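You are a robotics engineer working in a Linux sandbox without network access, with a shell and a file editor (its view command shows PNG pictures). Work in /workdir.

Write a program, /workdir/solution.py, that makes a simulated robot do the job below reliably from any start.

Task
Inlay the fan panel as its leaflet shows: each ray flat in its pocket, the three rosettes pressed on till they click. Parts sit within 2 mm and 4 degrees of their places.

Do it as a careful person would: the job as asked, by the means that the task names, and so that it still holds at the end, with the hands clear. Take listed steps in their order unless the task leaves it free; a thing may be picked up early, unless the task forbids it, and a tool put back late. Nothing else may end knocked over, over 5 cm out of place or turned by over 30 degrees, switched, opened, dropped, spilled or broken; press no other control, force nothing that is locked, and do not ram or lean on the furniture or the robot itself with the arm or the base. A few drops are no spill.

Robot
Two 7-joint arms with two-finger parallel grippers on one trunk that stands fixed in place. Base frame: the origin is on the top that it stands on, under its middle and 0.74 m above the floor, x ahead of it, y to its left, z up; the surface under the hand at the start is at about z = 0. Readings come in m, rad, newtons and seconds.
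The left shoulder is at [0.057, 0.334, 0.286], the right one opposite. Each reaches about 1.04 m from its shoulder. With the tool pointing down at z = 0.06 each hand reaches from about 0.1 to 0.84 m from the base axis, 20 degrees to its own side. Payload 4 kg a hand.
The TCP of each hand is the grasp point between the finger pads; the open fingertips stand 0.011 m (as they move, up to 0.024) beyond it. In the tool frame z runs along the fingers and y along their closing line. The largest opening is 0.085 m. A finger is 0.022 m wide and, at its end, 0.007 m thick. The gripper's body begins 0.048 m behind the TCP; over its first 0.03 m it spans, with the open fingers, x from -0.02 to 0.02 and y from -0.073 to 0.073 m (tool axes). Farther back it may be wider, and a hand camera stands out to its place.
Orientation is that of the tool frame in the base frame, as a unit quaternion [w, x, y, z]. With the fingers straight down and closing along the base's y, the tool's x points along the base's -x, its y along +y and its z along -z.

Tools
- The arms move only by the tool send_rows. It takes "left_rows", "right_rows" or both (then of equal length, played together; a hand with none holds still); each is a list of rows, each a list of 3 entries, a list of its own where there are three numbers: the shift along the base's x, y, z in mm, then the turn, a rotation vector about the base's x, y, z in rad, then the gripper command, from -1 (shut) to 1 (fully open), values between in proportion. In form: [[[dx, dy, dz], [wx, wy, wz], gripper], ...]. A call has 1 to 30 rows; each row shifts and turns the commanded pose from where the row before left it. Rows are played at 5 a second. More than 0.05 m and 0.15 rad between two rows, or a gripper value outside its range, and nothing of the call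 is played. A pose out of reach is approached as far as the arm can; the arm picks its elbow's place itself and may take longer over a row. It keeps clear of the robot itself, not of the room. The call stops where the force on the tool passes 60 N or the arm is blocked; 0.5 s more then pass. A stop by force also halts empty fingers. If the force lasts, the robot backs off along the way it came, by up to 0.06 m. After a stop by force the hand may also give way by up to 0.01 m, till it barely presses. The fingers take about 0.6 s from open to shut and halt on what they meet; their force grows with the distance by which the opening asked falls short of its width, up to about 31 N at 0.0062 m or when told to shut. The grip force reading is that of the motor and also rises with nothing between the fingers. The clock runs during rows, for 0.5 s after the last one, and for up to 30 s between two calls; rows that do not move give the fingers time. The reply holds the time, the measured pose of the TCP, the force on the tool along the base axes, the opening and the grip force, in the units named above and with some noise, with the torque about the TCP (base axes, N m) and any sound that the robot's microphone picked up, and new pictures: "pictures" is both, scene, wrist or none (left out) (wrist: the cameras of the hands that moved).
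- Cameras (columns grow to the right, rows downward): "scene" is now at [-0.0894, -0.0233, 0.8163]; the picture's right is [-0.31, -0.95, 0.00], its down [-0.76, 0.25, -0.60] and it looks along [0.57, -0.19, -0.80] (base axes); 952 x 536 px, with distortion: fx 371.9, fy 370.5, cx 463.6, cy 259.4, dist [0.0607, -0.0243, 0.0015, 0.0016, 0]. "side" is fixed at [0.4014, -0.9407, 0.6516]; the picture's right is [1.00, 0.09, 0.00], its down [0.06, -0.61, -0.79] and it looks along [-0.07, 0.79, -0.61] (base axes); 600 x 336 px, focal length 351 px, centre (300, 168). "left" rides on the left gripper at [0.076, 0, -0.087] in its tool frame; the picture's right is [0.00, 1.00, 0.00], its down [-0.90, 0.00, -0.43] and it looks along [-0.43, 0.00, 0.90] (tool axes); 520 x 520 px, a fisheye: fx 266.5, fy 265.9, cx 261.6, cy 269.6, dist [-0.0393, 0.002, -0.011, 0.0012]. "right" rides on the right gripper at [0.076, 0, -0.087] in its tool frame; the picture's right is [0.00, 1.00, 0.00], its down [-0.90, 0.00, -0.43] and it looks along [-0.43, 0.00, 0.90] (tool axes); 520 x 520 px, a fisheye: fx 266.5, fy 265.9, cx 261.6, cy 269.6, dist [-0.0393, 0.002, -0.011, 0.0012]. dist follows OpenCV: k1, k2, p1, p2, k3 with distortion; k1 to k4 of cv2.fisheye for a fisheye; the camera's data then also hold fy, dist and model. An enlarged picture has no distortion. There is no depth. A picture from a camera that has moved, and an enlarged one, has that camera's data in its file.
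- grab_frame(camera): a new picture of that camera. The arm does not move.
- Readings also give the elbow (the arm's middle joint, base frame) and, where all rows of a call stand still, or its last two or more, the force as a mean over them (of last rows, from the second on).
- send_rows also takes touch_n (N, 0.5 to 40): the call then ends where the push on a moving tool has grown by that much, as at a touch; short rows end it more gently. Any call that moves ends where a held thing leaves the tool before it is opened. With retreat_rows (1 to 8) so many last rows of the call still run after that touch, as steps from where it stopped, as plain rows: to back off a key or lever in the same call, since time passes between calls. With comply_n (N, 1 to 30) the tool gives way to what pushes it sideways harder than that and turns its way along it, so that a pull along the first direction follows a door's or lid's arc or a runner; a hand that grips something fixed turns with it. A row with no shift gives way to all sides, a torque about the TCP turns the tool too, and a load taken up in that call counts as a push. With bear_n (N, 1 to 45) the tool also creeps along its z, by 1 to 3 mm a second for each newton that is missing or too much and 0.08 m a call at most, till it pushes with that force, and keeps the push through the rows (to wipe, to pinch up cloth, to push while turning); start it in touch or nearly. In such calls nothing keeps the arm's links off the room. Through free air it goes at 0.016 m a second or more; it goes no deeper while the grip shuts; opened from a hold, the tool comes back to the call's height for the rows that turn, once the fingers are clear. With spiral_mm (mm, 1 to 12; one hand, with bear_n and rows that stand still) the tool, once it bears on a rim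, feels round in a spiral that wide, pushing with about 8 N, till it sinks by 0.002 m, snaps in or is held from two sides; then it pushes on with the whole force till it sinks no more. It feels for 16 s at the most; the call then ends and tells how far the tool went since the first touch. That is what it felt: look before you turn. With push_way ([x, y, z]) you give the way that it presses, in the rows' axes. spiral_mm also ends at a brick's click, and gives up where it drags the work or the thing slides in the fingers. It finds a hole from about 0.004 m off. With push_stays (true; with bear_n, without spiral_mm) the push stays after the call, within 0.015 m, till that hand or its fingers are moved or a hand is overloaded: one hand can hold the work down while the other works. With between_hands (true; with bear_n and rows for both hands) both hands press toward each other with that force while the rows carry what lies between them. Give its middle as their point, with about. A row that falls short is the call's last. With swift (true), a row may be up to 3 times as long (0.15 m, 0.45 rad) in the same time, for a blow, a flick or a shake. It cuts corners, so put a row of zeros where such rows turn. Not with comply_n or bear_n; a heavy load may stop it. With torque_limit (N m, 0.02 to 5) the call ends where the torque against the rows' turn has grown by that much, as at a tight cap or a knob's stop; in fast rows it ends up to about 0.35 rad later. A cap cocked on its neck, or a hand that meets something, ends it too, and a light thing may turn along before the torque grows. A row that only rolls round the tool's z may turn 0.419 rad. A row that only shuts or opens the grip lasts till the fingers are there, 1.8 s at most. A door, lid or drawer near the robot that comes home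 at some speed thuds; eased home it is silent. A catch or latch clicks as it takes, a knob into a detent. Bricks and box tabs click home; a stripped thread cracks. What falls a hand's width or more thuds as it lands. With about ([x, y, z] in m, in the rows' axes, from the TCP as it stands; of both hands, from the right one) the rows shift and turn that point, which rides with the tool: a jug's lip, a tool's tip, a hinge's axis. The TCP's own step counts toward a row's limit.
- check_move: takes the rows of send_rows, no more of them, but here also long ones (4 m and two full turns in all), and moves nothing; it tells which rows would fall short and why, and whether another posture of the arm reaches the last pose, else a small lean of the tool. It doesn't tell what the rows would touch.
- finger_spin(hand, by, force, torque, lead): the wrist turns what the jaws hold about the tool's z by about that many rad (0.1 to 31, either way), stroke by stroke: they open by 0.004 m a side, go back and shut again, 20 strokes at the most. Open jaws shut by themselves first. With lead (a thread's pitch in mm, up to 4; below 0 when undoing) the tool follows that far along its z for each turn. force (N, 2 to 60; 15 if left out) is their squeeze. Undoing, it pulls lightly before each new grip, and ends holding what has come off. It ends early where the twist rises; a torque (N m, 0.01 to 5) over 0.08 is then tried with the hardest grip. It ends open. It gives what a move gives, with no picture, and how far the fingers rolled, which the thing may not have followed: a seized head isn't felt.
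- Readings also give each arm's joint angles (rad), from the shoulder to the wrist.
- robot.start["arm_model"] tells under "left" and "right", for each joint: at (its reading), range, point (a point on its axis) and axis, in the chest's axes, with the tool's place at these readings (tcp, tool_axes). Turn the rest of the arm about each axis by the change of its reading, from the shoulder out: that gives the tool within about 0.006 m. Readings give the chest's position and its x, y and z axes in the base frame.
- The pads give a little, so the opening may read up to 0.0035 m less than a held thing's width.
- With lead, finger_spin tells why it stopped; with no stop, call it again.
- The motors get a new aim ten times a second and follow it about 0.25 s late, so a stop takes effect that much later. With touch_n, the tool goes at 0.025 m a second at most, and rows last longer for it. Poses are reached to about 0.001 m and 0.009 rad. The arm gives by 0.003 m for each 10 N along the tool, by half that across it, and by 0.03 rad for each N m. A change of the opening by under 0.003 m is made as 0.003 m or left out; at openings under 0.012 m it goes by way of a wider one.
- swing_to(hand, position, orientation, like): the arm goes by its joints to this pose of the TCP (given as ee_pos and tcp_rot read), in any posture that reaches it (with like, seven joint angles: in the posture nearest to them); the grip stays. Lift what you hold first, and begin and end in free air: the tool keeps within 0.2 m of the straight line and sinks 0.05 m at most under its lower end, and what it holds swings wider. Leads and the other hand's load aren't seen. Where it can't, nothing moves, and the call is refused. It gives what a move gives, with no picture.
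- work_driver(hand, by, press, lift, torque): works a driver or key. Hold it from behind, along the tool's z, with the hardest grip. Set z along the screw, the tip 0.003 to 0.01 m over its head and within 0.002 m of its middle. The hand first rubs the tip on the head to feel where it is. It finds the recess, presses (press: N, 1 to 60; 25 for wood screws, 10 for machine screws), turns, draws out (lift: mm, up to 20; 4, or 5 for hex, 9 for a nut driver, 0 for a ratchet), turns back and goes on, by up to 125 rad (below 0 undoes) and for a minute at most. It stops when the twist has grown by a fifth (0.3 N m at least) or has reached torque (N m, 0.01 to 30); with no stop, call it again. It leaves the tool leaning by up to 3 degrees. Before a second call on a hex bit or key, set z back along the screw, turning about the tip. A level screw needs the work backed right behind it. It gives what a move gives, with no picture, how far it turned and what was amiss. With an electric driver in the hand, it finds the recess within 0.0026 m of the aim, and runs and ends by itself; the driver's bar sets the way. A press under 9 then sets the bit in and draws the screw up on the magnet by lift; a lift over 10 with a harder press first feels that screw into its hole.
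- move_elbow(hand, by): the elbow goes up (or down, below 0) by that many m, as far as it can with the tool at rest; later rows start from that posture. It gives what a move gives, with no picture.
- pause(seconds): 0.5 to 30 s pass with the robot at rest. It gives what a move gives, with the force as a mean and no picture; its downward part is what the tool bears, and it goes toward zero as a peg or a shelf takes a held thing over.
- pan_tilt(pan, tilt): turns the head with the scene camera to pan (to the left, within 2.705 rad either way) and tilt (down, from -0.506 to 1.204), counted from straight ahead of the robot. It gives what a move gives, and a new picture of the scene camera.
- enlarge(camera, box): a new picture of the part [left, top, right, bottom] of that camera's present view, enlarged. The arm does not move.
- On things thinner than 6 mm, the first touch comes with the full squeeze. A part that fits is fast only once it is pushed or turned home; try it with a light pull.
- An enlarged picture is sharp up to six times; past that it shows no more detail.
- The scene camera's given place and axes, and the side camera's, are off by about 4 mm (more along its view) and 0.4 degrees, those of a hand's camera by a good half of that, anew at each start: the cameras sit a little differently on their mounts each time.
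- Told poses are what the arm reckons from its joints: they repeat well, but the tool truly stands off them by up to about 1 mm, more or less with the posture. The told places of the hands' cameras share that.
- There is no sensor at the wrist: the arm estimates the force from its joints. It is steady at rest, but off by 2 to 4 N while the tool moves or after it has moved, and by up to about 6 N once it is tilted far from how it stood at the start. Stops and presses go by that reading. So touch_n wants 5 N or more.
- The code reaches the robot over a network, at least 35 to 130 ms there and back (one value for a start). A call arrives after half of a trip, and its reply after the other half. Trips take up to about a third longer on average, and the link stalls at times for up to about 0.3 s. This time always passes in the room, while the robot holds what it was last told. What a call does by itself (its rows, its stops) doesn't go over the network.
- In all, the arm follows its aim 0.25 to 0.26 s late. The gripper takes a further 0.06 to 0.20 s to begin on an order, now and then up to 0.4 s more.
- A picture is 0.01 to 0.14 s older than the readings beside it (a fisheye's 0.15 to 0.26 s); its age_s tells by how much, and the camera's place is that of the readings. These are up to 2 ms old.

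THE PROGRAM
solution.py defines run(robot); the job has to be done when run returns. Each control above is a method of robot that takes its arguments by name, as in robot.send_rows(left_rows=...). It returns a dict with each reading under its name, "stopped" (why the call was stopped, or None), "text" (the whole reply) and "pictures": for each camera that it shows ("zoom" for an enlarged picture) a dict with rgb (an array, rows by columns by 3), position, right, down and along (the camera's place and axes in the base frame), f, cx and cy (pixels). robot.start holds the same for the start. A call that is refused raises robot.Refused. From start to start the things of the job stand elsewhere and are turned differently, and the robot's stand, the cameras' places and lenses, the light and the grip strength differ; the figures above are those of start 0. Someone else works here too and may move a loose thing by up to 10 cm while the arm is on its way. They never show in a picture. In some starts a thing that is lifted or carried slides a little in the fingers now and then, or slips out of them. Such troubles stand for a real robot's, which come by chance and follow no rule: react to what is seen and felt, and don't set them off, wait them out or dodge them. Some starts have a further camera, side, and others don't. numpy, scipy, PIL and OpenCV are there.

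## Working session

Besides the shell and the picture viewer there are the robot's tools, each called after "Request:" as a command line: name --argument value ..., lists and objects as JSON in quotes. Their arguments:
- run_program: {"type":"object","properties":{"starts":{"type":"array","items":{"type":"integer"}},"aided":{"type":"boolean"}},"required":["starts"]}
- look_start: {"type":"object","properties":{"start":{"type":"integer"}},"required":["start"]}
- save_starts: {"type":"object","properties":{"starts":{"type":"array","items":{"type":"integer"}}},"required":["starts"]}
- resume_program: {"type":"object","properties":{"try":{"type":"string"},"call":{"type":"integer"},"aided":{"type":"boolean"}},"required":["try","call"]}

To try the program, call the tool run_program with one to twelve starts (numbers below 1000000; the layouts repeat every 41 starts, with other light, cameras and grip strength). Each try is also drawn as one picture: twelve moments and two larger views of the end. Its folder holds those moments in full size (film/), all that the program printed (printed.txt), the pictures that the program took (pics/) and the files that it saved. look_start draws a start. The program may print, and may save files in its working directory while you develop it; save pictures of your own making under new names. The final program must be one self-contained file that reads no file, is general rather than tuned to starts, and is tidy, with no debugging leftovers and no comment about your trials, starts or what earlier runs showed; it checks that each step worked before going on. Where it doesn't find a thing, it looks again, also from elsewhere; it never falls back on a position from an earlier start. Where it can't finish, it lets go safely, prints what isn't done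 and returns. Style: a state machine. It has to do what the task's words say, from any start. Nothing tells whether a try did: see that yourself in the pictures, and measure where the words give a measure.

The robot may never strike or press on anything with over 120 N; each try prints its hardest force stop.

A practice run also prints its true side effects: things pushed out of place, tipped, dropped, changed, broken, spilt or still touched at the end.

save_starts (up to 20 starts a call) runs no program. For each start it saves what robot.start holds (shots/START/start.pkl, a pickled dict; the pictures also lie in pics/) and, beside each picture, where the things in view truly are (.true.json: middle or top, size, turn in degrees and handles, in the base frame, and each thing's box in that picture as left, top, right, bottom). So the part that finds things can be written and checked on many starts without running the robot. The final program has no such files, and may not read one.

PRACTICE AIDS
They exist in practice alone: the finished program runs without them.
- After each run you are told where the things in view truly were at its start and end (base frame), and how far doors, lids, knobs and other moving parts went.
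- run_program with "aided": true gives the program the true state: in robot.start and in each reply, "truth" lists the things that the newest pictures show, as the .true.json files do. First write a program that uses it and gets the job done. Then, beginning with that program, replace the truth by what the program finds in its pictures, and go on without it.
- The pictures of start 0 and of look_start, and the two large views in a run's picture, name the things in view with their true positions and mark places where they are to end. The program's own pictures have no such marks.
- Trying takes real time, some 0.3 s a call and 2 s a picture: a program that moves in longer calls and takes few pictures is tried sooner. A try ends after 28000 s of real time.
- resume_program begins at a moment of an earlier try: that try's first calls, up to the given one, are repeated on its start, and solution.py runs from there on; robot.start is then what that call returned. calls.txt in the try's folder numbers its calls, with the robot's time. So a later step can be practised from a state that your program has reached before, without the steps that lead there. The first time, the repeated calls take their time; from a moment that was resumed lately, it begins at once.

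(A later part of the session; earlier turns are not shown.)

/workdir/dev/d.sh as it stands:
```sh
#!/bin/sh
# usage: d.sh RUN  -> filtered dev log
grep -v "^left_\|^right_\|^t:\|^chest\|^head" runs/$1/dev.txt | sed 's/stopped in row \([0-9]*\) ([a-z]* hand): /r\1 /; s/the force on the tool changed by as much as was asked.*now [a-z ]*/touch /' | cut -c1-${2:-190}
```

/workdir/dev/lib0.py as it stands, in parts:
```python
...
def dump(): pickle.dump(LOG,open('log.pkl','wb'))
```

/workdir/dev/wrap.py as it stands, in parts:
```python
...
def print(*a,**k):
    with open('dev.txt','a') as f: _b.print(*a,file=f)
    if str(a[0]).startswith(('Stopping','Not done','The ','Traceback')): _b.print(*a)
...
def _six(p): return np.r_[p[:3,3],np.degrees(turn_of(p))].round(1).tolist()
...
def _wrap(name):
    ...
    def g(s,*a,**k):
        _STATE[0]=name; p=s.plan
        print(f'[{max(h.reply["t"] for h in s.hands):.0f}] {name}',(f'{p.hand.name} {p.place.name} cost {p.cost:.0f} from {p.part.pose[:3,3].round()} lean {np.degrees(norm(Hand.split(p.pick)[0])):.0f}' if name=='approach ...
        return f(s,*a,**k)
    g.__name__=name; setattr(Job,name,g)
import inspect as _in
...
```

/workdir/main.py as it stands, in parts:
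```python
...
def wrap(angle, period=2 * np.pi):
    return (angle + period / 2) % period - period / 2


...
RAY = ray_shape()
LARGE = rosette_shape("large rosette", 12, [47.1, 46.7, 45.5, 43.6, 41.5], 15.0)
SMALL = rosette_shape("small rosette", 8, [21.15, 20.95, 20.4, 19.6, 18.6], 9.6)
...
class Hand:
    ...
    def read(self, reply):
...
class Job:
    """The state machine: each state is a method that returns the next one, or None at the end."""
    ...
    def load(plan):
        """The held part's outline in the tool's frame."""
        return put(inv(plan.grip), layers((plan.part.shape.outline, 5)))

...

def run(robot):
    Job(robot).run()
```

Request:
run_program --starts '[1,4,6,20]' --aided true

```text
start 1: the program ran to its end; ended at 466 s after 371 calls; force stops 0; side effects: none; picture: runs/024_start1/film.png
truly, at the start (base frame, m): fan panel middle [0.29, -0.149, 0.021], turned -84.0 degrees; walnut ray middle [0.305, 0.14, 0.021], turned -90.0 degrees; lime ray middle [0.195, -0.433, 0.021], turned 90.0 degrees; cherry ray middle [0.185, 0.14, 0.021], turned -90.0 degrees; lime ray middle [0.365, 0.14, 0.021], turned 90.0 degrees; walnut ray middle [0.48, -0.519, 0.015], turned 91.0 degrees; lime ray middle [0.394, -0.482, 0.021], turned 85.0 degrees; cherry ray middle [0.265, -0.433, 0.021], turned -90.0 degrees; lime ray middle [0.245, 0.14, 0.021], turned 90.0 degrees; walnut ray middle [0.425, 0.14, 0.021], turned -90.0 degrees; large rosette middle [0.27, -0.609, 0.02], turned -94.0 degrees; small rosette middle [0.223, 0.25, 0.02], turned 134.0 degrees; small rosette middle [0.295, 0.26, 0.02], turned -90.0 degrees; fan panel leaflet middle [0.574, -0.156, 0.133], turned -90.0 degrees; ray board middle [0.305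, 0.185, 0.005], turned -90.0 degrees; rosette board middle [0.305, -0.485, 0.005], turned -90.0 degrees
truly, at the end (base frame, m): fan panel middle [0.291, -0.149, 0.021], turned -84.0 degrees; walnut ray middle [0.329, -0.145, 0.032], turned 6.0 degrees; lime ray middle [0.288, -0.236, 0.032], turned -54.0 degrees; cherry ray middle [0.312, -0.211, 0.032], turned -34.0 degrees; lime ray middle [0.271, -0.064, 0.032], turned 66.0 degrees; walnut ray middle [0.237, -0.055, 0.032], turned 86.0 degrees; lime ray middle [0.326, -0.18, 0.032], turned -14.0 degrees; cherry ray middle [0.299, -0.084, 0.032], turned 46.0 degrees; lime ray middle [0.319, -0.112, 0.032], turned 26.0 degrees; walnut ray middle [0.257, -0.251, 0.032], turned -74.0 degrees; large rosette middle [0.23, -0.155, 0.043], turned -84.0 degrees; small rosette middle [0.218, -0.315, 0.039], turned 141.0 degrees; small rosette middle [0.187, 0.0, 0.039], turned -83.0 degrees; rosette board middle [0.305, -0.485, 0.005], turned -90.0 degrees; orange t-shirt middle [0.241, 0.427, 0.043], its own corners (two of the hem, then the upper outer ends) [[0.25, 0.333, 0.004], [0.224, 0.437, 0.002], [0.369, 0.347, 0.011], [0.175, 0.362, 0.001]], the middle of its top edge [0.274, 0.537, 0.004], 12% lying open; duster middle [0.507, 0.392, 0.018], its own corners [[0.566, 0.449, 0.003], [0.609, 0.372, 0.007], [0.37, 0.34, 0.001], [0.538, 0.465, 0.009]], 31% lying open
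truly, parts that move: door lever turns from 0 (shut) to 40 (open) degrees: -0 at the start, -0 to -0 on the way, -0 at the end
The fan panel is inlaid.

start 4: the program ran to its end; ended at 425 s after 329 calls; force stops 0; side effects: none; picture: runs/024_start4/film.png
truly, at the start (base frame, m): fan panel middle [0.309, 0.06, 0.021], turned -88.0 degrees; walnut ray middle [0.305, 0.34, 0.021], turned -90.0 degrees; lime ray middle [0.195, -0.233, 0.021], turned 90.0 degrees; cherry ray middle [0.185, 0.34, 0.021], turned -90.0 degrees; lime ray middle [0.365, 0.34, 0.021], turned 90.0 degrees; walnut ray middle [0.335, -0.233, 0.021], turned 90.0 degrees; lime ray middle [0.447, -0.28, 0.021], turned -118.0 degrees; cherry ray middle [0.265, -0.233, 0.021], turned -90.0 degrees; lime ray middle [0.245, 0.34, 0.021], turned 90.0 degrees; walnut ray middle [0.425, 0.34, 0.021], turned -90.0 degrees; large rosette middle [0.319, -0.402, 0.02], turned -93.0 degrees; small rosette middle [0.182, 0.447, 0.02], turned -162.0 degrees; small rosette middle [0.295, 0.46, 0.02], turned -90.0 degrees; fan panel leaflet middle [0.57, 0.05, 0.133], turned -90.0 degrees; duster middle [0.507, 0.592, 0.018], its own corners [[0.566, 0.649, 0.003], [0.609, 0.572, 0.007], [0.37, 0.54, 0.001], [0.538, 0.665, 0.009]], 31% lying open; orange t-shirt middle [0.241, 0.627, 0.043], its own corners (two of the hem, then the upper outer ends) [[0.25, 0.533, 0.004], [0.224, 0.637, 0.002], [0.369, 0.547, 0.011], [0.175, 0.562, 0.001]], the middle of its top edge [0.274, 0.737, 0.004], 12% lying open
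truly, at the end (base frame, m): fan panel middle [0.31, 0.06, 0.021], turned -88.0 degrees; walnut ray middle [0.348, 0.061, 0.032], turned 2.0 degrees; lime ray middle [0.295, 0.146, 0.032], turned 62.0 degrees; cherry ray middle [0.327, -0.004, 0.032], turned -38.0 degrees; lime ray middle [0.343, 0.027, 0.032], turned -18.0 degrees; walnut ray middle [0.262, 0.157, 0.032], turned 82.0 degrees; lime ray middle [0.301, -0.027, 0.032], turned -58.0 degrees; cherry ray middle [0.322, 0.125, 0.032], turned 42.0 degrees; lime ray middle [0.34, 0.095, 0.032], turned 22.0 degrees; walnut ray middle [0.269, -0.04, 0.032], turned -78.0 degrees; large rosette middle [0.248, 0.058, 0.043], turned -87.0 degrees; small rosette middle [0.216, 0.215, 0.039], turned 138.0 degrees; small rosette middle [0.227, -0.101, 0.039], turned -85.0 degrees; duster middle [0.507, 0.592, 0.018], its own corners [[0.566, 0.649, 0.003], [0.609, 0.572, 0.007], [0.37, 0.54, 0.001], [0.538, 0.665, 0.009]], 31% lying open; orange t-shirt middle [0.241, 0.627, 0.043], its own corners (two of the hem, then the upper outer ends) [[0.25, 0.533, 0.004], [0.224, 0.637, 0.002], [0.369, 0.547, 0.011], [0.175, 0.562, 0.001]], the middle of its top edge [0.274, 0.737, 0.004], 12% lying open; ray board middle [0.305, 0.385, 0.005], turned -90.0 degrees
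The fan panel is inlaid.

start 6: the program ran to its end; ended at 439 s after 327 calls; force stops 0; side effects: none; picture: runs/024_start6/film.png
truly, at the start (base frame, m): fan panel middle [0.263, -0.04, 0.021], turned -175.0 degrees; walnut ray middle [0.355, 0.24, 0.021], turned -90.0 degrees; lime ray middle [0.245, -0.333, 0.021], turned 90.0 degrees; cherry ray middle [0.235, 0.24, 0.021], turned -90.0 degrees; lime ray middle [0.415, 0.24, 0.021], turned 90.0 degrees; walnut ray middle [0.385, -0.333, 0.021], turned 90.0 degrees; lime ray middle [0.536, -0.321, 0.018], turned -5.0 degrees; cherry ray middle [0.315, -0.333, 0.021], turned -90.0 degrees; lime ray middle [0.295, 0.24, 0.021], turned 90.0 degrees; walnut ray middle [0.511, 0.266, 0.021], turned 58.0 degrees; large rosette middle [0.248, -0.487, 0.02], turned -135.0 degrees; small rosette middle [0.255, 0.36, 0.02], turned -90.0 degrees; small rosette middle [0.35, 0.34, 0.02], turned 96.0 degrees; fan panel leaflet middle [0.626, -0.057, 0.133], turned -90.0 degrees; ray board middle [0.355, 0.285, 0.005], turned -90.0 degrees; orange t-shirt middle [0.291, 0.527, 0.043], its own corners (two of the hem, then the upper outer ends) [[0.3, 0.433, 0.004], [0.274, 0.537, 0.002], [0.419, 0.447, 0.011], [0.225, 0.462, 0.001]], the middle of its top edge [0.324, 0.637, 0.004], 12% lying open
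truly, at the end (base frame, m): fan panel middle [0.262, -0.04, 0.021], turned -175.0 degrees; walnut ray middle [0.265, -0.078, 0.032], turned -85.0 degrees; lime ray middle [0.231, -0.075, 0.032], turned -105.0 degrees; cherry ray middle [0.2, -0.06, 0.032], turned -125.0 degrees; lime ray middle [0.175, -0.035, 0.032], turned -145.0 degrees; walnut ray middle [0.161, -0.004, 0.032], turned -166.0 degrees; lime ray middle [0.347, -0.021, 0.032], turned -25.0 degrees; cherry ray middle [0.328, -0.05, 0.032], turned -45.0 degrees; lime ray middle [0.299, -0.069, 0.032], turned -65.0 degrees; walnut ray middle [0.357, 0.012, 0.032], turned -5.0 degrees; large rosette middle [0.257, 0.021, 0.043], turned -145.0 degrees; small rosette middle [0.098, 0.035, 0.039], turned -130.0 degrees; small rosette middle [0.413, 0.061, 0.039], turned 92.0 degrees; orange t-shirt middle [0.291, 0.527, 0.043], its own corners (two of the hem, then the upper outer ends) [[0.3, 0.433, 0.004], [0.274, 0.537, 0.002], [0.419, 0.447, 0.011], [0.225, 0.462, 0.001]], the middle of its top edge [0.324, 0.637, 0.004], 12% lying open; duster middle [0.557, 0.492, 0.018], its own corners [[0.616, 0.549, 0.003], [0.659, 0.472, 0.007], [0.42, 0.44, 0.001], [0.587, 0.565, 0.009]], 31% lying open; rosette board middle [0.355, -0.385, 0.005], turned -90.0 degrees
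The fan panel is inlaid.

start 20: the program ran to its end; ended at 563 s after 423 calls; force stops 0; side effects: none; picture: runs/024_start20/film.png
truly, at the start (base frame, m): fan panel middle [0.251, -0.002, 0.021], turned 96.0 degrees; walnut ray middle [0.305, 0.29, 0.021], turned -90.0 degrees; lime ray middle [0.195, -0.283, 0.021], turned 90.0 degrees; cherry ray middle [0.185, 0.29, 0.021], turned -90.0 degrees; lime ray middle [0.365, 0.29, 0.021], turned 90.0 degrees; walnut ray middle [0.556, -0.283, 0.012], turned 75.0 degrees; lime ray middle [0.334, -0.383, 0.021], turned -83.0 degrees; cherry ray middle [0.265, -0.283, 0.021], turned -90.0 degrees; lime ray middle [0.245, 0.29, 0.021], turned 90.0 degrees; walnut ray middle [0.425, 0.29, 0.021], turned -90.0 degrees; large rosette middle [0.191, -0.42, 0.02], turned -78.0 degrees; small rosette middle [0.205, 0.41, 0.02], turned -90.0 degrees; small rosette middle [0.316, 0.41, 0.02], turned 34.0 degrees; fan panel leaflet middle [0.582, 0.019, 0.133], turned -90.0 degrees; ray board middle [0.305, 0.335, 0.005], turned -90.0 degrees; duster middle [0.507, 0.542, 0.018], its own corners [[0.566, 0.599, 0.003], [0.609, 0.522, 0.007], [0.37, 0.49, 0.001], [0.538, 0.615, 0.009]], 31% lying open
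truly, at the end (base frame, m): fan panel middle [0.251, -0.003, 0.021], turned 96.0 degrees; walnut ray middle [0.213, -0.006, 0.032], turned -174.0 degrees; lime ray middle [0.216, 0.028, 0.032], turned 166.0 degrees; cherry ray middle [0.229, 0.06, 0.032], turned 146.0 degrees; lime ray middle [0.254, 0.085, 0.032], turned 126.0 degrees; walnut ray middle [0.285, 0.1, 0.032], turned 106.0 degrees; lime ray middle [0.272, -0.087, 0.032], turned -114.0 degrees; cherry ray middle [0.243, -0.068, 0.032], turned -134.0 degrees; lime ray middle [0.223, -0.04, 0.032], turned -154.0 degrees; walnut ray middle [0.306, -0.096, 0.032], turned -94.0 degrees; large rosette middle [0.312, 0.004, 0.043], turned -84.0 degrees; small rosette middle [0.322, 0.164, 0.039], turned -174.0 degrees; small rosette middle [0.356, -0.15, 0.039], turned 52.0 degrees; duster middle [0.507, 0.542, 0.018], its own corners [[0.566, 0.599, 0.003], [0.609, 0.522, 0.007], [0.37, 0.49, 0.001], [0.538, 0.615, 0.009]], 31% lying open; orange t-shirt middle [0.241, 0.577, 0.043], its own corners (two of the hem, then the upper outer ends) [[0.25, 0.483, 0.004], [0.224, 0.587, 0.002], [0.369, 0.497, 0.011], [0.175, 0.512, 0.001]], the middle of its top edge [0.274, 0.687, 0.004], 12% lying open; rosette board middle [0.305, -0.335, 0.005], turned -90.0 degrees
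The fan panel is inlaid.
```

```bash
cd /workdir; ls runs/024_start4 | grep -v fit_; dev/d.sh 024_start4 200 | tail -62
```

```text
calls.txt
dev.txt
film
film.png
log.pkl
pics
printed.txt
solution.py
    #85 large rosette sup 0.98 moved [0.8, -0.5, -0.3, 0.0, 0.1, 0.7] at [247.9  57.7  31.7] yaw 2.9 tilt 0.1 w 37.1
[357] tick_off 
[357] choose 
[363] approach left right small rosette cost 24 from [296. 462.   5.] lean 1
        truth-est [ 0.1 -0.5 -0.3] yaw -90.0 tilt 0
    #86 small rosette sup 0.97 moved [-1.6, 0.1, 3.4, -0.2, 0.1, 0.7] at [294.9 460.5   8.8] yaw 45.1 tilt 0.3 w 36.7
      tone walnut [-0.79  0.04 -0.27]
[366] grasp 
    send l {'touch_n': 8} -> None [295.2 460.1  42. ] F [ 0.3  0.1 -1.5] {}
        truth-est [ 0.1 -0.1 -0.8] yaw -90.0 tilt 0
    #87 small rosette sup 0.94 moved [-0.4, 0.2, 0.4, 0.0, 0.2, -0.3] at [294.9 460.1   9.3] yaw 45.0 tilt 0.2 w 18.4
[370] carry 
        truth-est [ 0.1 -0.8  0.2] yaw -88.0 tilt 0
    #88 small rosette sup 0.90 moved [0.1, -0.1, -0.0, 0.2, -0.0, -0.0] at [ 225.9 -101.2   61.3] yaw 47.3 tilt 0.1 w 18.4
[375] align 
    #89 panel sup 0.90 [248.4, 57.7, 0.0, 0.0, -0.0, -87.9]
        truth-est [-0.2  0.3 -0.3] yaw -88.0 tilt 0
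    #90 small rosette sup 0.90 moved [-0.2, -0.3, 0.0, -0.2, 0.0, -0.1] at [ 227.3 -101.3   40.8] yaw 47.2 tilt 0.2 w 18.4
    #91 panel sup 0.93 [248.7, 57.4, 0.0, 0.0, -0.0, -88.0]
[377] press_on 
      move True [ 0.1 -0.   0.1] [-0.1 -0.2  0.1] 
    send l {'touch_n': 10} -> None [ 227.6 -101.2   61. ] F [0.9 0.2 2.7] {}
      move True [ 0.1 -0.3  1.9] [-0.2 -0.1  0.1] 
    send l {'bear_n': 30, 'push_way': [0, 0, -1]} -> None [ 227.4 -101.8   56.1] F [-1.   8.4 30.1] {'heard': 'snap'}
      move True [ 0.   0.6 -0.4] [ 0.  -0.   0.2] 
[390] check 
    #92 panel sup 0.90 [248.4, 57.4, -0.0, 0.0, 0.0, -87.9]
        truth-est [-0.   0.   0.8] yaw -85.0 tilt 0
    #93 small rosette sup 0.73 moved [0.0, 0.3, -0.3, 0.0, -0.4, 2.7] at [ 227.1 -101.    26.7] yaw 49.8 tilt 0.4 w 26.5
[390] tick_off 
[390] choose 
[390] approach left left small rosette cost 26 from [182. 448.   6.] lean 14
        truth-est [-0.4  1.4 -0.5] yaw -162.0 tilt 0
    #94 small rosette sup 0.94 moved [-0.4, -2.2, 2.9, -1.5, 1.1, 0.6] at [182.4 445.5   9. ] yaw 17.9 tilt 0.5 w 37.1
      tone walnut [-0.76  0.08 -0.27]
[398] grasp 
    send l {'touch_n': 8} -> None [187.3 450.5  44.1] F [3.1 1.3 0.8] {}
        truth-est [-0.3  1.9  0.8] yaw -162.0 tilt 0
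    #95 small rosette sup 0.93 moved [-0.0, -1.5, -0.4, 0.3, -1.0, 0.4] at [183.4 444.    8.7] yaw 18.2 tilt 0.6 w 18.7
[403] carry 
        truth-est [0.6 1.2 0.4] yaw 137.0 tilt 0
    #96 small rosette sup 0.89 moved [0.7, 0.8, 0.4, -0.3, 0.5, -0.2] at [216.3 214.8  62.1] yaw -42.7 tilt 0.6 w 18.7
[408] align 
    #97 panel sup 0.97 [248.6, 57.0, -0.0, 0.0, 0.0, -87.8]
        truth-est [0.5 1.1 0.3] yaw 137.0 tilt 0
    #98 small rosette sup 0.93 moved [-0.1, -0.2, 0.3, 0.1, -0.3, 0.1] at [214.6 213.9  41.2] yaw -42.7 tilt 0.4 w 18.7
    #99 panel sup 0.97 [248.3, 57.0, -0.0, 0.0, 0.0, -87.8]
[409] press_on 
      move True [0.2 0.  0.2] [-0.1  0.1  0.1] 
    send l {'touch_n': 10} -> r4 touch [222.8 212.9  71.2] F [-0.8  0.9  0.8] {}
      move False [ 0.6 -0.3 10. ] [-0.1  0.1  0.1] ('to', array([222., 213.,  61.]), [0.777, 0.45, 0.351, 2.382, -0.346, 0.639, 0.098])
    send l {'bear_n': 10, 'push_way': [0, 0, -1]} -> None [222.2 213.   63.2] F [-0.7  1.   8.6] {}
    send l {'bear_n': 30, 'push_way': [0, 0, -1]} -> None [221.6 213.   60.5] F [-2.5  2.1 27.6] {'heard': 'snap'}
      move True [0.5 0.6 1. ] [ 0.5 -0.1 -0.1] 
[421] check 
    #100 panel sup 0.98 [248.8, 57.2, -0.0, 0.0, 0.0, -87.9]
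        truth-est [0.8 1.1 0.5] yaw 138.0 tilt 0
    #101 small rosette sup 0.73 moved [-0.4, -0.2, -0.0, -0.4, 0.4, 0.4] at [215.1 213.9  27. ] yaw -42.4 tilt 0.6 w 26.5
[421] tick_off 
[421] choose 
The fan panel is inlaid.
PANEL [248.6, 57.0, -0.0, 0.0, 0.0, -87.8]
```

```bash
cd /workdir && python3 - <<'E'
w=open('dev/wrap.py').read()
w=w.replace("""        _STATE[0]=name; p=s.plan
""","""        _STATE[0]=name; p=s.plan
        if _CALLS[0] not in _SNAP:
            buf=_io.BytesIO(); _P(buf).dump({k:v for k,v in s.__dict__.items() if not callable(v)}); _SNAP[_CALLS[0]]=(name,buf.getvalue())
""").replace("""print(f'[{max(h.reply["t"] for h in s.hands):.0f}] {name}'""","""print(f'[{max(h.reply["t"] for h in s.hands):.0f} c{_CALLS[0]}] {name}'""")
i=w.index("def run(robot)")
w=w[:i]+'''import io as _io
_CALLS=[0]; _SNAP={}; _RESUME=None; _probe=None
class _Counted:
    def __init__(s,robot): s._r=robot; s.start=robot.start; s.Refused=robot.Refused
    def __getattr__(s,name):
        f=getattr(s._r,name)
        def g(**k):
            r=f(**k); _CALLS[0]+=1; return r
        return g
class _P(_pk.Pickler):
    def persistent_id(s,o):
        if isinstance(o,Shape): return ('shape',o.name)
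        if isinstance(o,_Counted): return ('robot',0)
        if isinstance(o,type) and o in (Hand,Part,Place,Plan): return ('class',o.__name__)
        if isinstance(o,np.ndarray) and o.ndim==3: return ('img',o.shape)
class _U(_pk.Unpickler):
    def persistent_load(s,p):
        return {'shape':lambda n:{x.name:x for x in (RAY,LARGE,SMALL)}[n],'robot':lambda n:s.robot,'class':lambda n:globals()[n],'img':lambda n:np.zeros(n,np.uint8)}[p[0]](p[1])
def run(robot):
    robot=_Counted(robot)
    try:
        if _RESUME:
            name,data=_pk.load(open(f'/workdir/runs/{_RESUME[0]}/snaps.pkl','rb'))[_RESUME[1]]; _CALLS[0]=_RESUME[1]
            u=_U(_io.BytesIO(data)); u.robot=robot; job=Job.__new__(Job); job.__dict__.update(u.load()); job.robot=robot; job.find_panel=getattr(job,name)
        else: job=Job(robot)
        if _probe: _probe(job)
        else: job.run()
        print('PANEL',_six(job.panel))
    except Exception: print(_tb.format_exc())
    finally: _pk.dump(_LOG,open('log.pkl','wb')); _pk.dump(_SNAP,open('snaps.pkl','wb'))
'''
open('dev/wrap.py','w').write(w)
E
cat > mk.sh <<'E'
#!/bin/sh
# mk.sh [RUN CALL [probe.py]]
cat main.py dev/wrap.py > solution.py
[ -n "$1" ] && echo "_RESUME=('$1',$2)" >> solution.py
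[ -n "$3" ] && cat $3 >> solution.py
python3 -c "import solution"
E
./mk.sh; for r in 1 4 6 20; do echo == $r; dev/d.sh 024_start$r 170 | grep -n "look_around\|lost\|retry\|survey\|spiral\|out of reach\|refind\|left the tool" | cut -c1-170; done; cat runs/024_start1/printed.txt | head
```

```text
== 1
12:[28] survey leaflet [ 473.265 -155.435    0.   ]
266:[271] survey leaflet [ 473.265 -155.435    0.   ]
272:[292] survey leaflet [ 473.265 -155.435    0.   ]
288:[330] look_around 
295:[335] look_around 
302:[339] look_around 
== 4
12:[32] survey leaflet [465.48  49.08   0.  ]
82:      ['right hand out of reach, approached as far as the arm can: row 12 (row 12: the arm would meet the other arm; short by 0.026 m and 0.0 rad)', "right joints allo
228:[266] retry 
== 6
12:[35] survey leaflet None
290:    send r {'bear_n': 10, 'push_way': [0, 0, -1], 'spiral_mm': 3} -> r6 it sank and bears again, or is held from two sides; the commanded pose is now t [306.1 -86.7  
358:[402] look_around 
== 20
12:[28] survey leaflet [481.26  17.76   0.  ]
34:[69] retry 
105:[132] retry 
148:[174] retry 
157:[178] retry 
183:      ['left hand out of reach, approached as far as the arm can: row 3 (row 3: the arm would meet the other arm; short by 0.005 m and 0.0 rad)', "left joints allow a
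186:      ['left hand out of reach, approached as far as the arm can: row 1 (row 1: the arm would meet the other arm; short by 0.024 m and 0.0 rad)', "left joints allow a
189:      ['left hand out of reach, approached as far as the arm can: row 1 (row 1: the arm would meet the other arm; short by 0.031 m and 0.0 rad)', "left joints allow a
236:[284] look_around 
466:[522] retry 
472:[524] refind_panel 
480:[544] retry 
The fan panel is inlaid.
```

```bash
cd /workdir && dev/d.sh 024_start1 170 | sed -n '264,312p'; echo; dev/d.sh 024_start4 170 | sed -n '78,90p;220,232p'; echo; dev/d.sh 024_start6 170 | sed -n '1,12p;276,296p;352,362p'
```

```text
[271] tick_off 
[271] choose 
[271] survey leaflet [ 473.265 -155.435    0.   ]
    #67 parts [('lr', 193, -432, 0.9), ('cl', 268, -609, 0.99)]
    #68 parts []
    #69 parts [('ws', 295, 259, 0.99), ('ws', 223, 249, 0.94)]
    #70 parts [('ws', 295, 259, 0.93), ('ws', 223, 248, 0.93)]
[288] choose 
[292] survey leaflet [ 473.265 -155.435    0.   ]
    #71 parts [('lr', 194, -433, 0.75)]
    #72 parts []
    #73 parts [('cl', 267, -609, 1.0)]
    #74 parts [('cl', 269, -608, 1.0)]
    #75 parts [('lr', 193, -434, 0.98), ('cl', 268, -609, 1.0)]
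    #76 parts []
    #77 parts [('ws', 293, 260, 0.91)]
    #78 parts [('ws', 294, 259, 0.98)]
    #79 parts [('ws', 296, 259, 0.99), ('ws', 223, 248, 0.94)]
    #80 parts [('ws', 295, 261, 0.91), ('ws', 223, 251, 0.89)]
[324] choose 
[328] approach right lime ray in pocket 2 cost 40 from [ 193. -434.    6.] lean 32
        truth-est [-0.7  1.8  0.2] yaw 90.0 tilt 0
    #81 ray sup 0.99 moved [-0.6, -2.1, 3.5, 1.0, -0.3, 0.3] at [ 195.5 -434.8    9.3] yaw 90.1 tilt 0.7 w 37.5
      tone None [ 0.43 -0.14 -0.25]
[330] look_around 
    #82 parts [('lr', 193, -433, 0.98), ('cl', 269, -608, 1.0)]
[332] choose 
[332] approach right lime ray in pocket 2 cost 39 from [ 193. -433.    6.] lean 31
        truth-est [-0.3  1.6  0.7] yaw 90.0 tilt 0
    #83 ray sup 0.99 moved [-1.3, -1.9, 3.1, 0.7, -0.1, 0.1] at [ 195.2 -434.7    8.8] yaw 90.1 tilt 0.9 w 38.3
      tone None [ 0.56 -0.15 -0.26]
[335] look_around 
    #84 parts [('lr', 193, -434, 0.98), ('cl', 269, -609, 0.99)]
[337] choose 
[337] approach right lime ray in pocket 2 cost 39 from [ 193. -434.    7.] lean 32
        truth-est [-0.3  1.8  0.1] yaw 90.0 tilt 0
    #85 ray sup 0.99 moved [-1.0, -1.8, 2.7, -0.3, -0.2, 0.2] at [ 195.3 -434.9    9.4] yaw 90.0 tilt 0.4 w 38.1
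      tone None [ 0.54 -0.14 -0.26]
[339] look_around 
    #86 parts [('lr', 193, -435, 0.98), ('cl', 269, -609, 0.99)]
[341] choose 
[341] approach right lime ray in pocket 2 cost 40 from [ 193. -435.    6.] lean 31
        truth-est [-0.5  2.   0.1] yaw 90.0 tilt 0
    #87 ray sup 0.99 moved [-0.5, -2.1, 3.5, 0.7, -0.8, 0.1] at [ 195.4 -435.     9.4] yaw 90.0 tilt 0.3 w 38.1
      tone lime [ 0.49 -0.14 -0.28]
        truth-est [-0.4  1.8  0.3] yaw 90.0 tilt 0
    #88 ray sup 1.00 moved [0.1, 0.0, -0.1, 0.1, 0.2, 0.0] at [ 195.3 -434.9    9.2] yaw 90.0 tilt 0.6 w 38.1
      tone lime [ 0.47 -0.14 -0.23]
[345] grasp 

[105] tick_off 
[105] choose 
[109] approach right walnut ray in pocket 5 cost 9 from [306. 341.   8.] lean 2
    send r {} -> None [255.1 298.7 133.6] F [ 0.1  0.2 -0.5] {}
      ['right hand out of reach, approached as far as the arm can: row 12 (row 12: the arm would meet the other arm; short by 0.026 m and 0.0 rad)', "right joints allow a
      move False [  4.9 -24.6  28.7] [0.  0.  0.4] ('to', array([250., 323., 105.]), [1.407, 1.004, 0.365, 0.819, -0.284, 1.36, 0.433])
[123] choose 
[123] approach left walnut ray in pocket 5 cost 16 from [306. 341.   8.] lean 10
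        truth-est [-0.8  0.8  1. ] yaw -90.0 tilt 0
    #25 ray sup 0.95 moved [1.8, -0.3, 0.3, -1.3, 0.1, 0.1] at [305.8 339.1   8.5] yaw -89.9 tilt 0.5 w 38.1
      tone walnut [-0.35  0.04 -0.33]
        truth-est [-1.1  0.5  0.4] yaw -90.0 tilt 0
    #26 ray sup 0.98 moved [-0.4, 0.1, 0.7, -1.3, 0.6, -0.1] at [305.9 339.5   9.1] yaw -90.0 tilt 1.2 w 38.1
[259] carry 
        truth-est [-0.8  0.2 -3.6] yaw -18.0 tilt 1
    #56 ray sup 0.85 moved [0.8, -0.3, 3.3, 0.1, 3.7, 0.2] at [343.2  27.   65.1] yaw -17.4 tilt 3.5 w 19.0
[264] align 
    #57 panel sup 0.96 [248.3, 57.3, 0.0, -0.0, -0.1, -87.6]
        truth-est [-0.4  0.4  0.1] yaw -18.0 tilt 4
    #58 ray sup 0.97 moved [0.6, -0.2, -3.4, -0.0, -3.7, -0.1] at [344.2  27.3  27.5] yaw -17.8 tilt 3.9 w 19.0
    #59 panel sup 0.90 [248.3, 57.2, -0.0, -0.0, -0.0, -87.7]
[266] retry 
[268] carry 
        truth-est [-0.8  0.1 -0.2] yaw -18.0 tilt 0
    #60 ray sup 0.99 moved [-0.2, 0.0, 0.1, -0.0, -0.1, -0.1] at [342.9  27.9  61.7] yaw -18.0 tilt 0.2 w 19.0
[268] align 

[0] find_panel 
    #0 find panel [257.8, 20.7, -3.1, 0.4, -0.7, -175.4]
[0] calibrate_cameras 
    #1 panel sup 0.97 [257.0, 21.6, -2.6, -0.2, -0.4, -175.3]
    #2 panel sup 0.99 [256.7, 21.9, -2.6, -0.1, -0.1, -175.3]
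    #3 panel sup 0.97 [257.4, 23.3, -2.7, 0.2, -0.0, -175.3]
    calib [ 0.26  0.65 -2.45 -0.06  0.11  0.01] [257.3, 22.4, 0.0, -0.0, -0.0, -175.3] 0.58
    #4 panel sup 0.96 [256.3, 20.9, 0.6, -0.3, -0.5, -175.5]
    #5 panel sup 0.99 [256.9, 19.0, 0.7, 0.0, -0.3, -175.6]
    #6 panel sup 0.95 [261.4, 19.5, 0.3, 0.7, -0.5, -175.6]
    calib [-1.71  0.48  1.25 -0.24  0.21 -0.43] [258.4, 20.9, 0.0, -0.0, -0.0, -175.1] 0.72
[35] survey leaflet None
    #69 ray sup 0.98 moved [-0.4, -0.5, -0.8, -0.0, 0.2, -0.3] at [295.6 240.6   8.7] yaw 90.0 tilt 0.9 w 19.7
[311] carry 
        truth-est [0.4 0.  0.3] yaw -65.0 tilt 1
    #70 ray sup 0.96 moved [-1.0, 0.1, 0.2, -0.0, -0.0, 0.0] at [299.6 -68.   62.2] yaw -64.9 tilt 0.2 w 19.7
[317] align 
    #71 panel sup 0.94 [257.9, 21.6, -0.0, 0.0, 0.0, -175.4]
        truth-est [ 1.4 -0.3 -0.2] yaw -65.0 tilt 1
    #72 ray sup 0.98 moved [-0.4, -0.5, 0.3, -0.0, -0.0, 0.1] at [298.6 -68.8  30.7] yaw -65.4 tilt 0.3 w 19.7
    #73 panel sup 0.97 [257.0, 21.8, 0.0, 0.0, 0.0, -175.6]
[318] lay_in 
      move True [ 0.7  0.3 -0.4] [ 0.3  0.1 -0. ] 
    send r {'touch_n': 10} -> r4 touch [308.8 -86.3  64. ] F [2.2 0.7 1.6] {}
      move False [0.6 0.4 7.6] [ 0.1 -0.2 -0.1] ('to', array([308., -87.,  56.]), [1.274, 0.578, 0.686, 2.185, -0.668, 0.588, -1.232])
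    send r {'bear_n': 10, 'push_way': [0, 0, -1]} -> None [308.7 -86.2  63.8] F [ 0.9 -0.3  9.3] {}
    send r {'bear_n': 10, 'push_way': [0, 0, -1], 'spiral_mm': 3} -> r6 it sank and bears again, or is held from two sides; the commanded pose is now t [306.1 -86.7  56.7
      ["right joints allow a turn about the tool's z of: [2.269, -6.109]", 'the right tool went since the first touch: [-0.0026, -0.0006, -0.0072]', 'r6 it sank and bears
      move True [-0.3 -0.1  0. ] [-0.  0.  0.] 
[336] press_flat 
      move True [ 0.7  0.3 -0. ] [-0.1  0.1  0.2] 
    send r {'touch_n': 6} -> r6 touch [299.7 -68.9  66.8] F [2.1 0.3 1. ] {}
      move False [0.5 0.2 4.8] [-0.1  0.2  0.2] ('to', array([299., -69.,  62.]), [1.328, 0.585, 0.691, 2.154, -0.644, 0.62, -1.309])
        truth-est [-0.7  1.   0.8] yaw 92.0 tilt 0
    #89 small rosette sup 0.90 moved [0.8, 0.2, -0.3, -0.4, 0.0, -2.0] at [412.7  60.   26.7] yaw 2.9 tilt 0.4 w 26.5
[398] tick_off 
[398] choose 
[398] approach left right small rosette cost 21 from [527. 302.  10.] lean 4
    #90 small rosette sup 0.09 moved [5.7, -0.2, 6.1, 6.0, -20.9, -6.8] at [532.1 303.   16.4] yaw 1.9 tilt 22.0 w 37.5
[402] look_around 
    #91 parts [('ws', 253, 358, 0.96)]
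[404] choose 
[404] approach left right small rosette cost 23 from [255. 361.   4.] lean 13
        truth-est [ 0.2 -0.7  0.2] yaw -90.0 tilt 0
```

```bash
cd /workdir && dev/d.sh 024_start20 170 | sed -n '26,42p;97,110p;140,200p;228,240p;452,486p'
```

```text
    send l {'touch_n': 8} -> None [422.8 270.9  44.1] F [-1.6  0.4  0.3] {}
        truth-est [3.6 0.7 0.2] yaw -89.0 tilt 0
    #13 ray sup 0.96 moved [-0.6, 1.3, 1.7, 0.0, 1.0, 1.1] at [423.4 289.5   9.3] yaw -87.2 tilt 1.0 w 19.6
[65] carry 
        truth-est [ 1.6 -2.6 -0.4] yaw -94.0 tilt 1
    #14 ray sup 0.93 moved [5.1, -0.2, -0.1, 0.0, 1.1, 0.7] at [306.4 -97.2  61.9] yaw -92.0 tilt 0.9 w 18.9
[69] align 
    #15 panel sup 0.98 [307.6, 8.1, -0.2, 0.0, -0.1, 97.8]
[69] retry 
[70] carry 
        truth-est [ 0.7 -2.3  1.4] yaw -94.0 tilt 2
    #16 ray sup 0.93 moved [0.5, 0.3, -0.9, 0.0, -0.9, -0.2] at [303.3 -91.8  61.1] yaw -92.0 tilt 0.6 w 18.9
[71] align 
    #17 panel sup 0.96 [307.8, 8.0, -0.2, 0.0, -0.2, 97.7]
        truth-est [ 1.1 -2.1 -0.6] yaw -94.0 tilt 1
    #18 ray sup 0.83 moved [-0.3, 0.2, 1.8, 0.0, 1.5, 0.1] at [304.  -91.6  32.1] yaw -92.0 tilt 1.6 w 18.9
    #19 panel sup 0.95 [307.7, 7.5, -0.1, 0.0, -0.1, 97.7]
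[126] carry 
        truth-est [ 1.2 -2.5  1.4] yaw -175.0 tilt 2
    #30 ray sup 0.75 moved [-0.7, -0.5, -0.3, 0.1, -0.0, -0.1] at [213.8  -5.6  62.1] yaw -173.7 tilt 0.4 w 20.1
[130] align 
    #31 panel sup 0.99 [310.2, 9.9, -0.2, -0.0, -0.1, 97.6]
        truth-est [ 2.4 -2.5  0.5] yaw -173.0 tilt 1
    #32 ray sup 0.97 moved [4.9, 0.1, 1.1, 0.0, 1.4, 0.4] at [206.8  -3.5  32. ] yaw -172.1 tilt 1.3 w 18.9
    #33 panel sup 0.93 [309.7, 9.4, -0.1, 0.0, -0.1, 97.6]
[132] retry 
[134] carry 
        truth-est [ 1.8 -1.8  2.3] yaw -174.0 tilt 1
    #34 ray sup 1.00 moved [0.1, -0.4, -1.8, 0.0, -2.1, -0.1] at [210.9  -3.2  60.2] yaw -172.6 tilt 1.6 w 18.9
[135] align 
    #35 panel sup 0.99 [310.1, 9.7, -0.0, -0.0, -0.1, 97.6]
    send r {'touch_n': 8} -> None [ 560.9 -259.    38.8] F [ 3.8 -0.9 -1.7] {}
        truth-est [ 1.5  0.2 -1.2] yaw 76.0 tilt 0
    #42 ray sup 0.97 moved [-1.4, 1.2, 1.6, 0.0, 2.0, 0.4] at [ 553.4 -283.4    1.7] yaw 76.2 tilt 1.1 w 20.7
[169] carry 
        truth-est [ 0.7  0.2 -0.5] yaw 107.0 tilt 1
    #43 ray sup 0.86 moved [0.3, -0.4, -1.3, 0.0, -0.8, -0.2] at [279.2 105.9  61. ] yaw 107.4 tilt 0.8 w 20.7
[174] align 
    #44 panel sup 0.98 [311.4, 4.3, -0.0, -0.0, -0.1, 96.2]
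[174] retry 
[176] carry 
        truth-est [1.6 0.6 2.8] yaw 106.0 tilt 1
    #45 ray sup 0.95 moved [1.3, 0.6, -3.1, -0.0, -5.1, 0.1] at [283.1 101.4  58.7] yaw 106.4 tilt 5.3 w 20.7
[176] align 
    #46 panel sup 0.99 [311.1, 4.4, -0.1, -0.0, -0.1, 96.2]
        truth-est [ 1. -0. -0.] yaw 106.0 tilt 5
    #47 ray sup 0.88 moved [-0.6, -0.3, 2.7, -0.0, 3.7, -0.1] at [283.2  99.3  33.5] yaw 106.3 tilt 3.7 w 20.7
    #48 panel sup 0.92 [311.1, 4.5, 0.0, 0.1, -0.1, 96.2]
[178] retry 
[180] carry 
        truth-est [0.6 0.8 2.5] yaw 106.0 tilt 1
    #49 ray sup 0.95 moved [0.8, 0.2, -3.0, -0.0, -3.7, 0.1] at [283.2 100.9  60. ] yaw 106.1 tilt 3.6 w 20.7
[181] align 
    #50 panel sup 0.98 [311.3, 4.7, -0.1, -0.0, -0.1, 96.2]
        truth-est [0.6 1.  1.7] yaw 106.0 tilt 5
    #51 ray sup 0.83 moved [-0.0, -0.3, 1.0, -0.0, 0.2, -0.1] at [283.4  99.9  31.8] yaw 105.9 tilt 0.3 w 20.7
    #52 panel sup 0.92 [311.2, 4.5, -0.0, 0.0, -0.0, 96.2]
[183] lay_in 
      move True [-0.   0.1 -0.3] [-0.   0.1  0.2] 
    send r {'touch_n': 10} -> None [277.1 126.1  60.1] F [ 0.8 -0.8  2.9] {}
      move True [ 0.3 -0.9  1.6] [-0.   0.1  0. ] 
      move True [-0.3  1.1 -1. ] [0.1 0.1 0. ] 
[190] press_flat 
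      move True [-0.3  0.1 -0.8] [0.1 0.2 0.1] 
    send r {'touch_n': 6} -> r5 touch [284.5  96.5  68.5] F [ 0.9 -0.4 -1.5] {}
      move False [-0.2  0.6  4.9] [-0.   0.1  0. ] ('to', array([285.,  96.,  64.]), [1.744, 1.079, 1.356, 1.885, -1.339, 1.306, -1.216])
      move True [ 0.  -0.3  0.4] [0.1 0.  0. ] 
[193] tick_off 
[193] choose 
[198] approach left cherry ray in pocket 7 cost 42 from [ 265. -282.    8.] lean 1
        truth-est [ 1.9 -1.7  1.8] yaw -90.0 tilt 0
    #53 ray sup 1.00 moved [-0.5, -2.6, -0.1, -2.5, 1.2, 1.6] at [ 262.7 -281.2    7.7] yaw -88.4 tilt 1.9 w 38.1
      tone cherry [-0.48  0.25 -0.06]
    send l {} -> None [ 268.1 -299.7  104.9] F [-0.9  1.2  1.5] {}
      ['left hand out of reach, approached as far as the arm can: row 3 (row 3: the arm would meet the other arm; short by 0.005 m and 0.0 rad)', "left joints allow a tur
      move False [ 3.3 -0.2 15.4] [-0.1 -0.2 -0. ] ('to', array([ 265., -299.,   89.]), [1.398, 1.033, 0.398, 0.857, -0.339, 1.292, 0.478])
    send l {} -> None [ 268.3 -299.6  105.9] F [-0.2  1.5  1. ] {}
      ['left hand out of reach, approached as far as the arm can: row 1 (row 1: the arm would meet the other arm; short by 0.024 m and 0.0 rad)', "left joints allow a tur
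      move False [-131.7 -869.6 -154.1] [-0.4 -1.1  0. ] ('to', array([400., 570., 260.]), [1.398, 1.031, 0.398, 0.855, -0.337, 1.292, 0.476])
    send l {} -> None [ 268.3 -299.6  105.9] F [-0.2  1.5  1. ] {}
      ['left hand out of reach, approached as far as the arm can: row 1 (row 1: the arm would meet the other arm; short by 0.031 m and 0.0 rad)', "left joints allow a tur
      move False [   0.     0.  -154.1] [-0.  0.  0.] ('to', array([ 268., -300.,  260.]), [1.398, 1.031, 0.398, 0.855, -0.337, 1.292, 0.476])
[217] choose 
[217] approach right cherry ray in pocket 3 cost 53 from [182. 289.   7.] lean 22
        truth-est [ 0.  -2.4 -0.3] yaw -90.0 tilt 0
    #54 ray sup 0.88 moved [-1.9, 4.8, 3.5, 11.8, -9.0, 1.2] at [186.9 291.   10.1] yaw -88.1 tilt 12.0 w 38.1
      tone cherry [-0.34  0.24 -0.11]
        truth-est [-0.7 -0.4  0.8] yaw -90.0 tilt 0
    #55 ray sup 1.00 moved [0.5, -1.4, -1.3, -9.7, 6.5, -2.3] at [185.7 290.3   8.7] yaw -89.8 tilt 0.6 w 38.1
      tone cherry [-0.43  0.25 -0.02]
[226] grasp 
    send r {'touch_n': 8} -> None [186.3 264.8  47.6] F [-0.2  0.  -0.3] {}
        truth-est [ 4.5 -1.8  1.7] yaw -90.0 tilt 0
    #62 ray sup 0.99 moved [-0.4, -0.4, -0.5, 0.9, 0.5, 0.3] at [ 260.3 -280.9    7.8] yaw -88.5 tilt 1.7 w 38.1
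      tone cherry [-0.37  0.24 -0.08]
[274] grasp 
    send l {'touch_n': 8} -> None [ 261.3 -307.2   45.4] F [ 0.1 -0.6 -0.9] {}
    #63 ray sup 0.09 moved [-0.9, 0.1, -1.8, -0.0, 0.5, -0.7] at [ 259.9 -280.7    6.1] yaw -88.9 tilt 2.2 w 16.8
[283] approach left cherry ray in pocket 7 cost 30 from [ 260. -281.    8.] lean 14
    #64 ray sup 0.55 moved [10.9, -7.7, -23.4, 1.0, -1.1, 3.9] at [ 252.6 -291.4  -15.8] yaw -84.6 tilt 0.5 w 38.4
[284] look_around 
    #65 parts [('lr', 193, -282, 0.72), ('lr', 337, -379, 1.0), ('cr', 263, -309, 0.99), ('cl', 193, -421, 1.0)]
[286] choose 
[286] approach left cherry ray in pocket 7 cost 36 from [ 263. -309.    8.] lean 21
        truth-est [ 4.7 -0.7  1.2] yaw -86.0 tilt 0
    #117 small rosette sup 0.85 moved [4.5, -0.9, 3.3, 0.8, -1.6, -1.9] at [203.7 409.7   9.1] yaw 1.2 tilt 0.8 w 37.6
      tone walnut [-0.75  0.04 -0.21]
[510] grasp 
    send l {'touch_n': 8} -> None [210.9 405.5  43.6] F [ 0.8  1.5 -0.9] {}
        truth-est [ 1.9  1.3 -0.5] yaw -90.0 tilt 0
    #118 small rosette sup 0.82 moved [0.4, 1.0, 1.6, 0.1, 0.2, -0.2] at [204.1 410.8  10. ] yaw 1.1 tilt 0.8 w 18.9
[515] carry 
        truth-est [ 1.4 -0.2 -0. ] yaw -174.0 tilt 1
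    #119 small rosette sup 0.87 moved [-0.3, 0.8, -0.5, -0.0, -0.0, -0.0] at [312.6 163.2  61.5] yaw -82.2 tilt 0.1 w 18.9
[520] align 
    #120 panel sup 0.71 [311.1, 3.9, 0.0, 0.0, -0.0, 98.9]
        truth-est [ 0.9  0.2 -0.4] yaw -172.0 tilt 1
    #121 small rosette sup 0.88 moved [0.4, 0.1, 0.4, -0.0, -0.1, 0.0] at [313.1 163.8  40.9] yaw -81.2 tilt 0.2 w 18.9
    #122 panel sup 0.52 [311.1, 3.2, 0.0, -0.0, -0.0, 98.9]
[522] retry 
[523] carry 
        truth-est [0.8 0.1 0. ] yaw -172.0 tilt 0
    #123 small rosette sup 0.85 moved [-0.1, 0.2, -0.3, 0.1, 0.1, 0.1] at [313.3 163.9  61.5] yaw -81.2 tilt 0.4 w 18.9
[524] align 
    #124 panel sup 0.68 [311.4, 3.7, -0.0, 0.0, -0.0, 98.6]
[524] refind_panel 
    #125 find panel None
    #126 find panel [312.0, 8.5, -1.4, 0.2, -0.2, 97.7]
[535] carry 
        truth-est [ 0.8 -0.2  0.2] yaw -174.0 tilt 1
    #127 small rosette sup 0.92 moved [-0.1, -0.2, 0.0, -0.2, -0.0, -0.1] at [317.  168.1  61.3] yaw -82.4 tilt 0.6 w 18.9
[544] align 
    #128 panel sup 0.96 [314.0, 4.5, -0.0, -0.0, 0.0, 96.9]
[544] retry 
[545] carry 
        truth-est [ 1.3 -0.9 -0.1] yaw -174.0 tilt 1
    #129 small rosette sup 0.94 moved [-0.1, -0.1, 0.0, 0.2, -0.1, -0.0] at [321.7 163.8  61.6] yaw -83.0 tilt 0.2 w 18.9
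[546] align 
    #130 panel sup 0.86 [314.4, 4.9, -0.0, -0.0, 0.0, 97.3]
        truth-est [ 1.4 -0.  -0.4] yaw -174.0 tilt 1
```

```bash
cd /workdir && dev/d.sh 024_start20 170 | sed -n '1,12p'; grep -h calib\  runs/0{17,24}_start*/dev.txt; cat dev/show.py; python3 dev/show.py runs/024_start20 4 5 6
```

```text
[0] find_panel 
    #0 find panel [312.6, 5.7, -4.7, -0.2, -0.2, 96.0]
[0] calibrate_cameras 
    #1 panel sup 0.94 [311.5, 4.7, -5.5, 0.5, 0.4, 95.9]
    #2 panel sup 0.99 [312.1, 3.9, -4.8, 0.0, -0.2, 96.1]
    #3 panel sup 0.96 [310.9, 4.5, -5.0, -0.1, -0.2, 96.1]
    calib [-0.9   0.49 -5.21 -0.25  0.14 -0.17] [311.2, 4.9, 0.0, 0.0, 0.0, 96.2] 0.77
    #4 panel sup 0.96 [315.8, 4.7, 1.0, -0.3, -0.1, 95.9]
    #5 panel sup 1.00 [311.6, 8.0, -0.6, 0.2, -0.6, 95.6]
    #6 panel sup 0.97 [311.0, 8.8, -0.3, 0.0, -0.5, 95.8]
    calib [-1.17 -0.34 -0.64  0.28  0.99 -1.38] [312.5, 7.9, 0.0, 0.0, 0.0, 97.4] 1.48
[28] survey leaflet [481.26  17.76   0.  ]
    calib [ 1.74  1.53 -3.42 -0.03 -0.14  0.19] [228.5, -154.8, 0.0, 0.0, 0.0, -84.4] 0.93
    calib [-0.76 -1.01  5.18 -0.09  0.24 -0.13] [229.3, -155.4, 0.0, 0.0, 0.0, -84.2] 0.65
    calib [ 1.23  1.84  0.55  0.14 -0.05 -0.38] [197.0, 4.3, 0.0, 0.0, 0.0, -88.0] 0.76
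    calib [-0.86 -0.43 -1.02 -0.17  0.04 -0.15] [198.5, 2.4, 0.0, 0.0, 0.0, -88.1] 0.93
    calib [ 1.2   1.54 -5.72  0.15  0.18 -0.12] [246.8, 57.7, 0.0, 0.0, 0.0, -87.7] 0.58
    calib [ 1.01  1.26 -2.36 -0.09  0.12  0.08] [247.9, 56.8, 0.0, 0.0, 0.0, -87.7] 0.35
    calib [ 1.71 -0.26 -1.13  0.23  0.04 -0.25] [311.5, 56.7, 0.0, 0.0, 0.0, 170.3] 0.77
    calib [ 2.3   0.34 -0.16 -0.2   0.44 -0.21] [310.7, 57.1, 0.0, 0.0, 0.0, 170.6] 0.63
    calib [ 2.05  1.42 -3.3   0.   -0.14  0.09] [228.8, -155.2, 0.0, 0.0, 0.0, -84.3] 0.78
    calib [-0.92 -0.92  5.35 -0.03  0.32 -0.36] [229.6, -155.7, 0.0, 0.0, 0.0, -84.0] 0.83
    calib [-0.9   0.49 -5.21 -0.25  0.14 -0.17] [311.2, 4.9, 0.0, 0.0, 0.0, 96.2] 0.77
    calib [-1.17 -0.34 -0.64  0.28  0.99 -1.38] [312.5, 7.9, 0.0, 0.0, 0.0, 97.4] 1.48
    calib [ 1.18  1.45 -5.92  0.15  0.21 -0.13] [246.8, 57.7, 0.0, 0.0, 0.0, -87.7] 0.62
    calib [ 0.85  1.51 -2.3  -0.04  0.13  0.11] [247.9, 56.9, 0.0, 0.0, 0.0, -87.7] 0.37
    calib [ 0.26  0.65 -2.45 -0.06  0.11  0.01] [257.3, 22.4, 0.0, -0.0, -0.0, -175.3] 0.58
    calib [-1.71  0.48  1.25 -0.24  0.21 -0.43] [258.4, 20.9, 0.0, -0.0, -0.0, -175.1] 0.72
import sys,glob; sys.path.insert(0,'/workdir')
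from tools import *
run=glob.glob(f'runs/{int(sys.argv[1]):03d}_*')[0] if sys.argv[1].isdigit() else sys.argv[1]
ims=[cv2.imread(glob.glob(f'{run}/fit_{int(n):03d}_*')[0])[...,::-1] for n in sys.argv[2:]]
sheet(ims,min(3,len(ims)),'v.png',(520,520),['']*len(ims))
```

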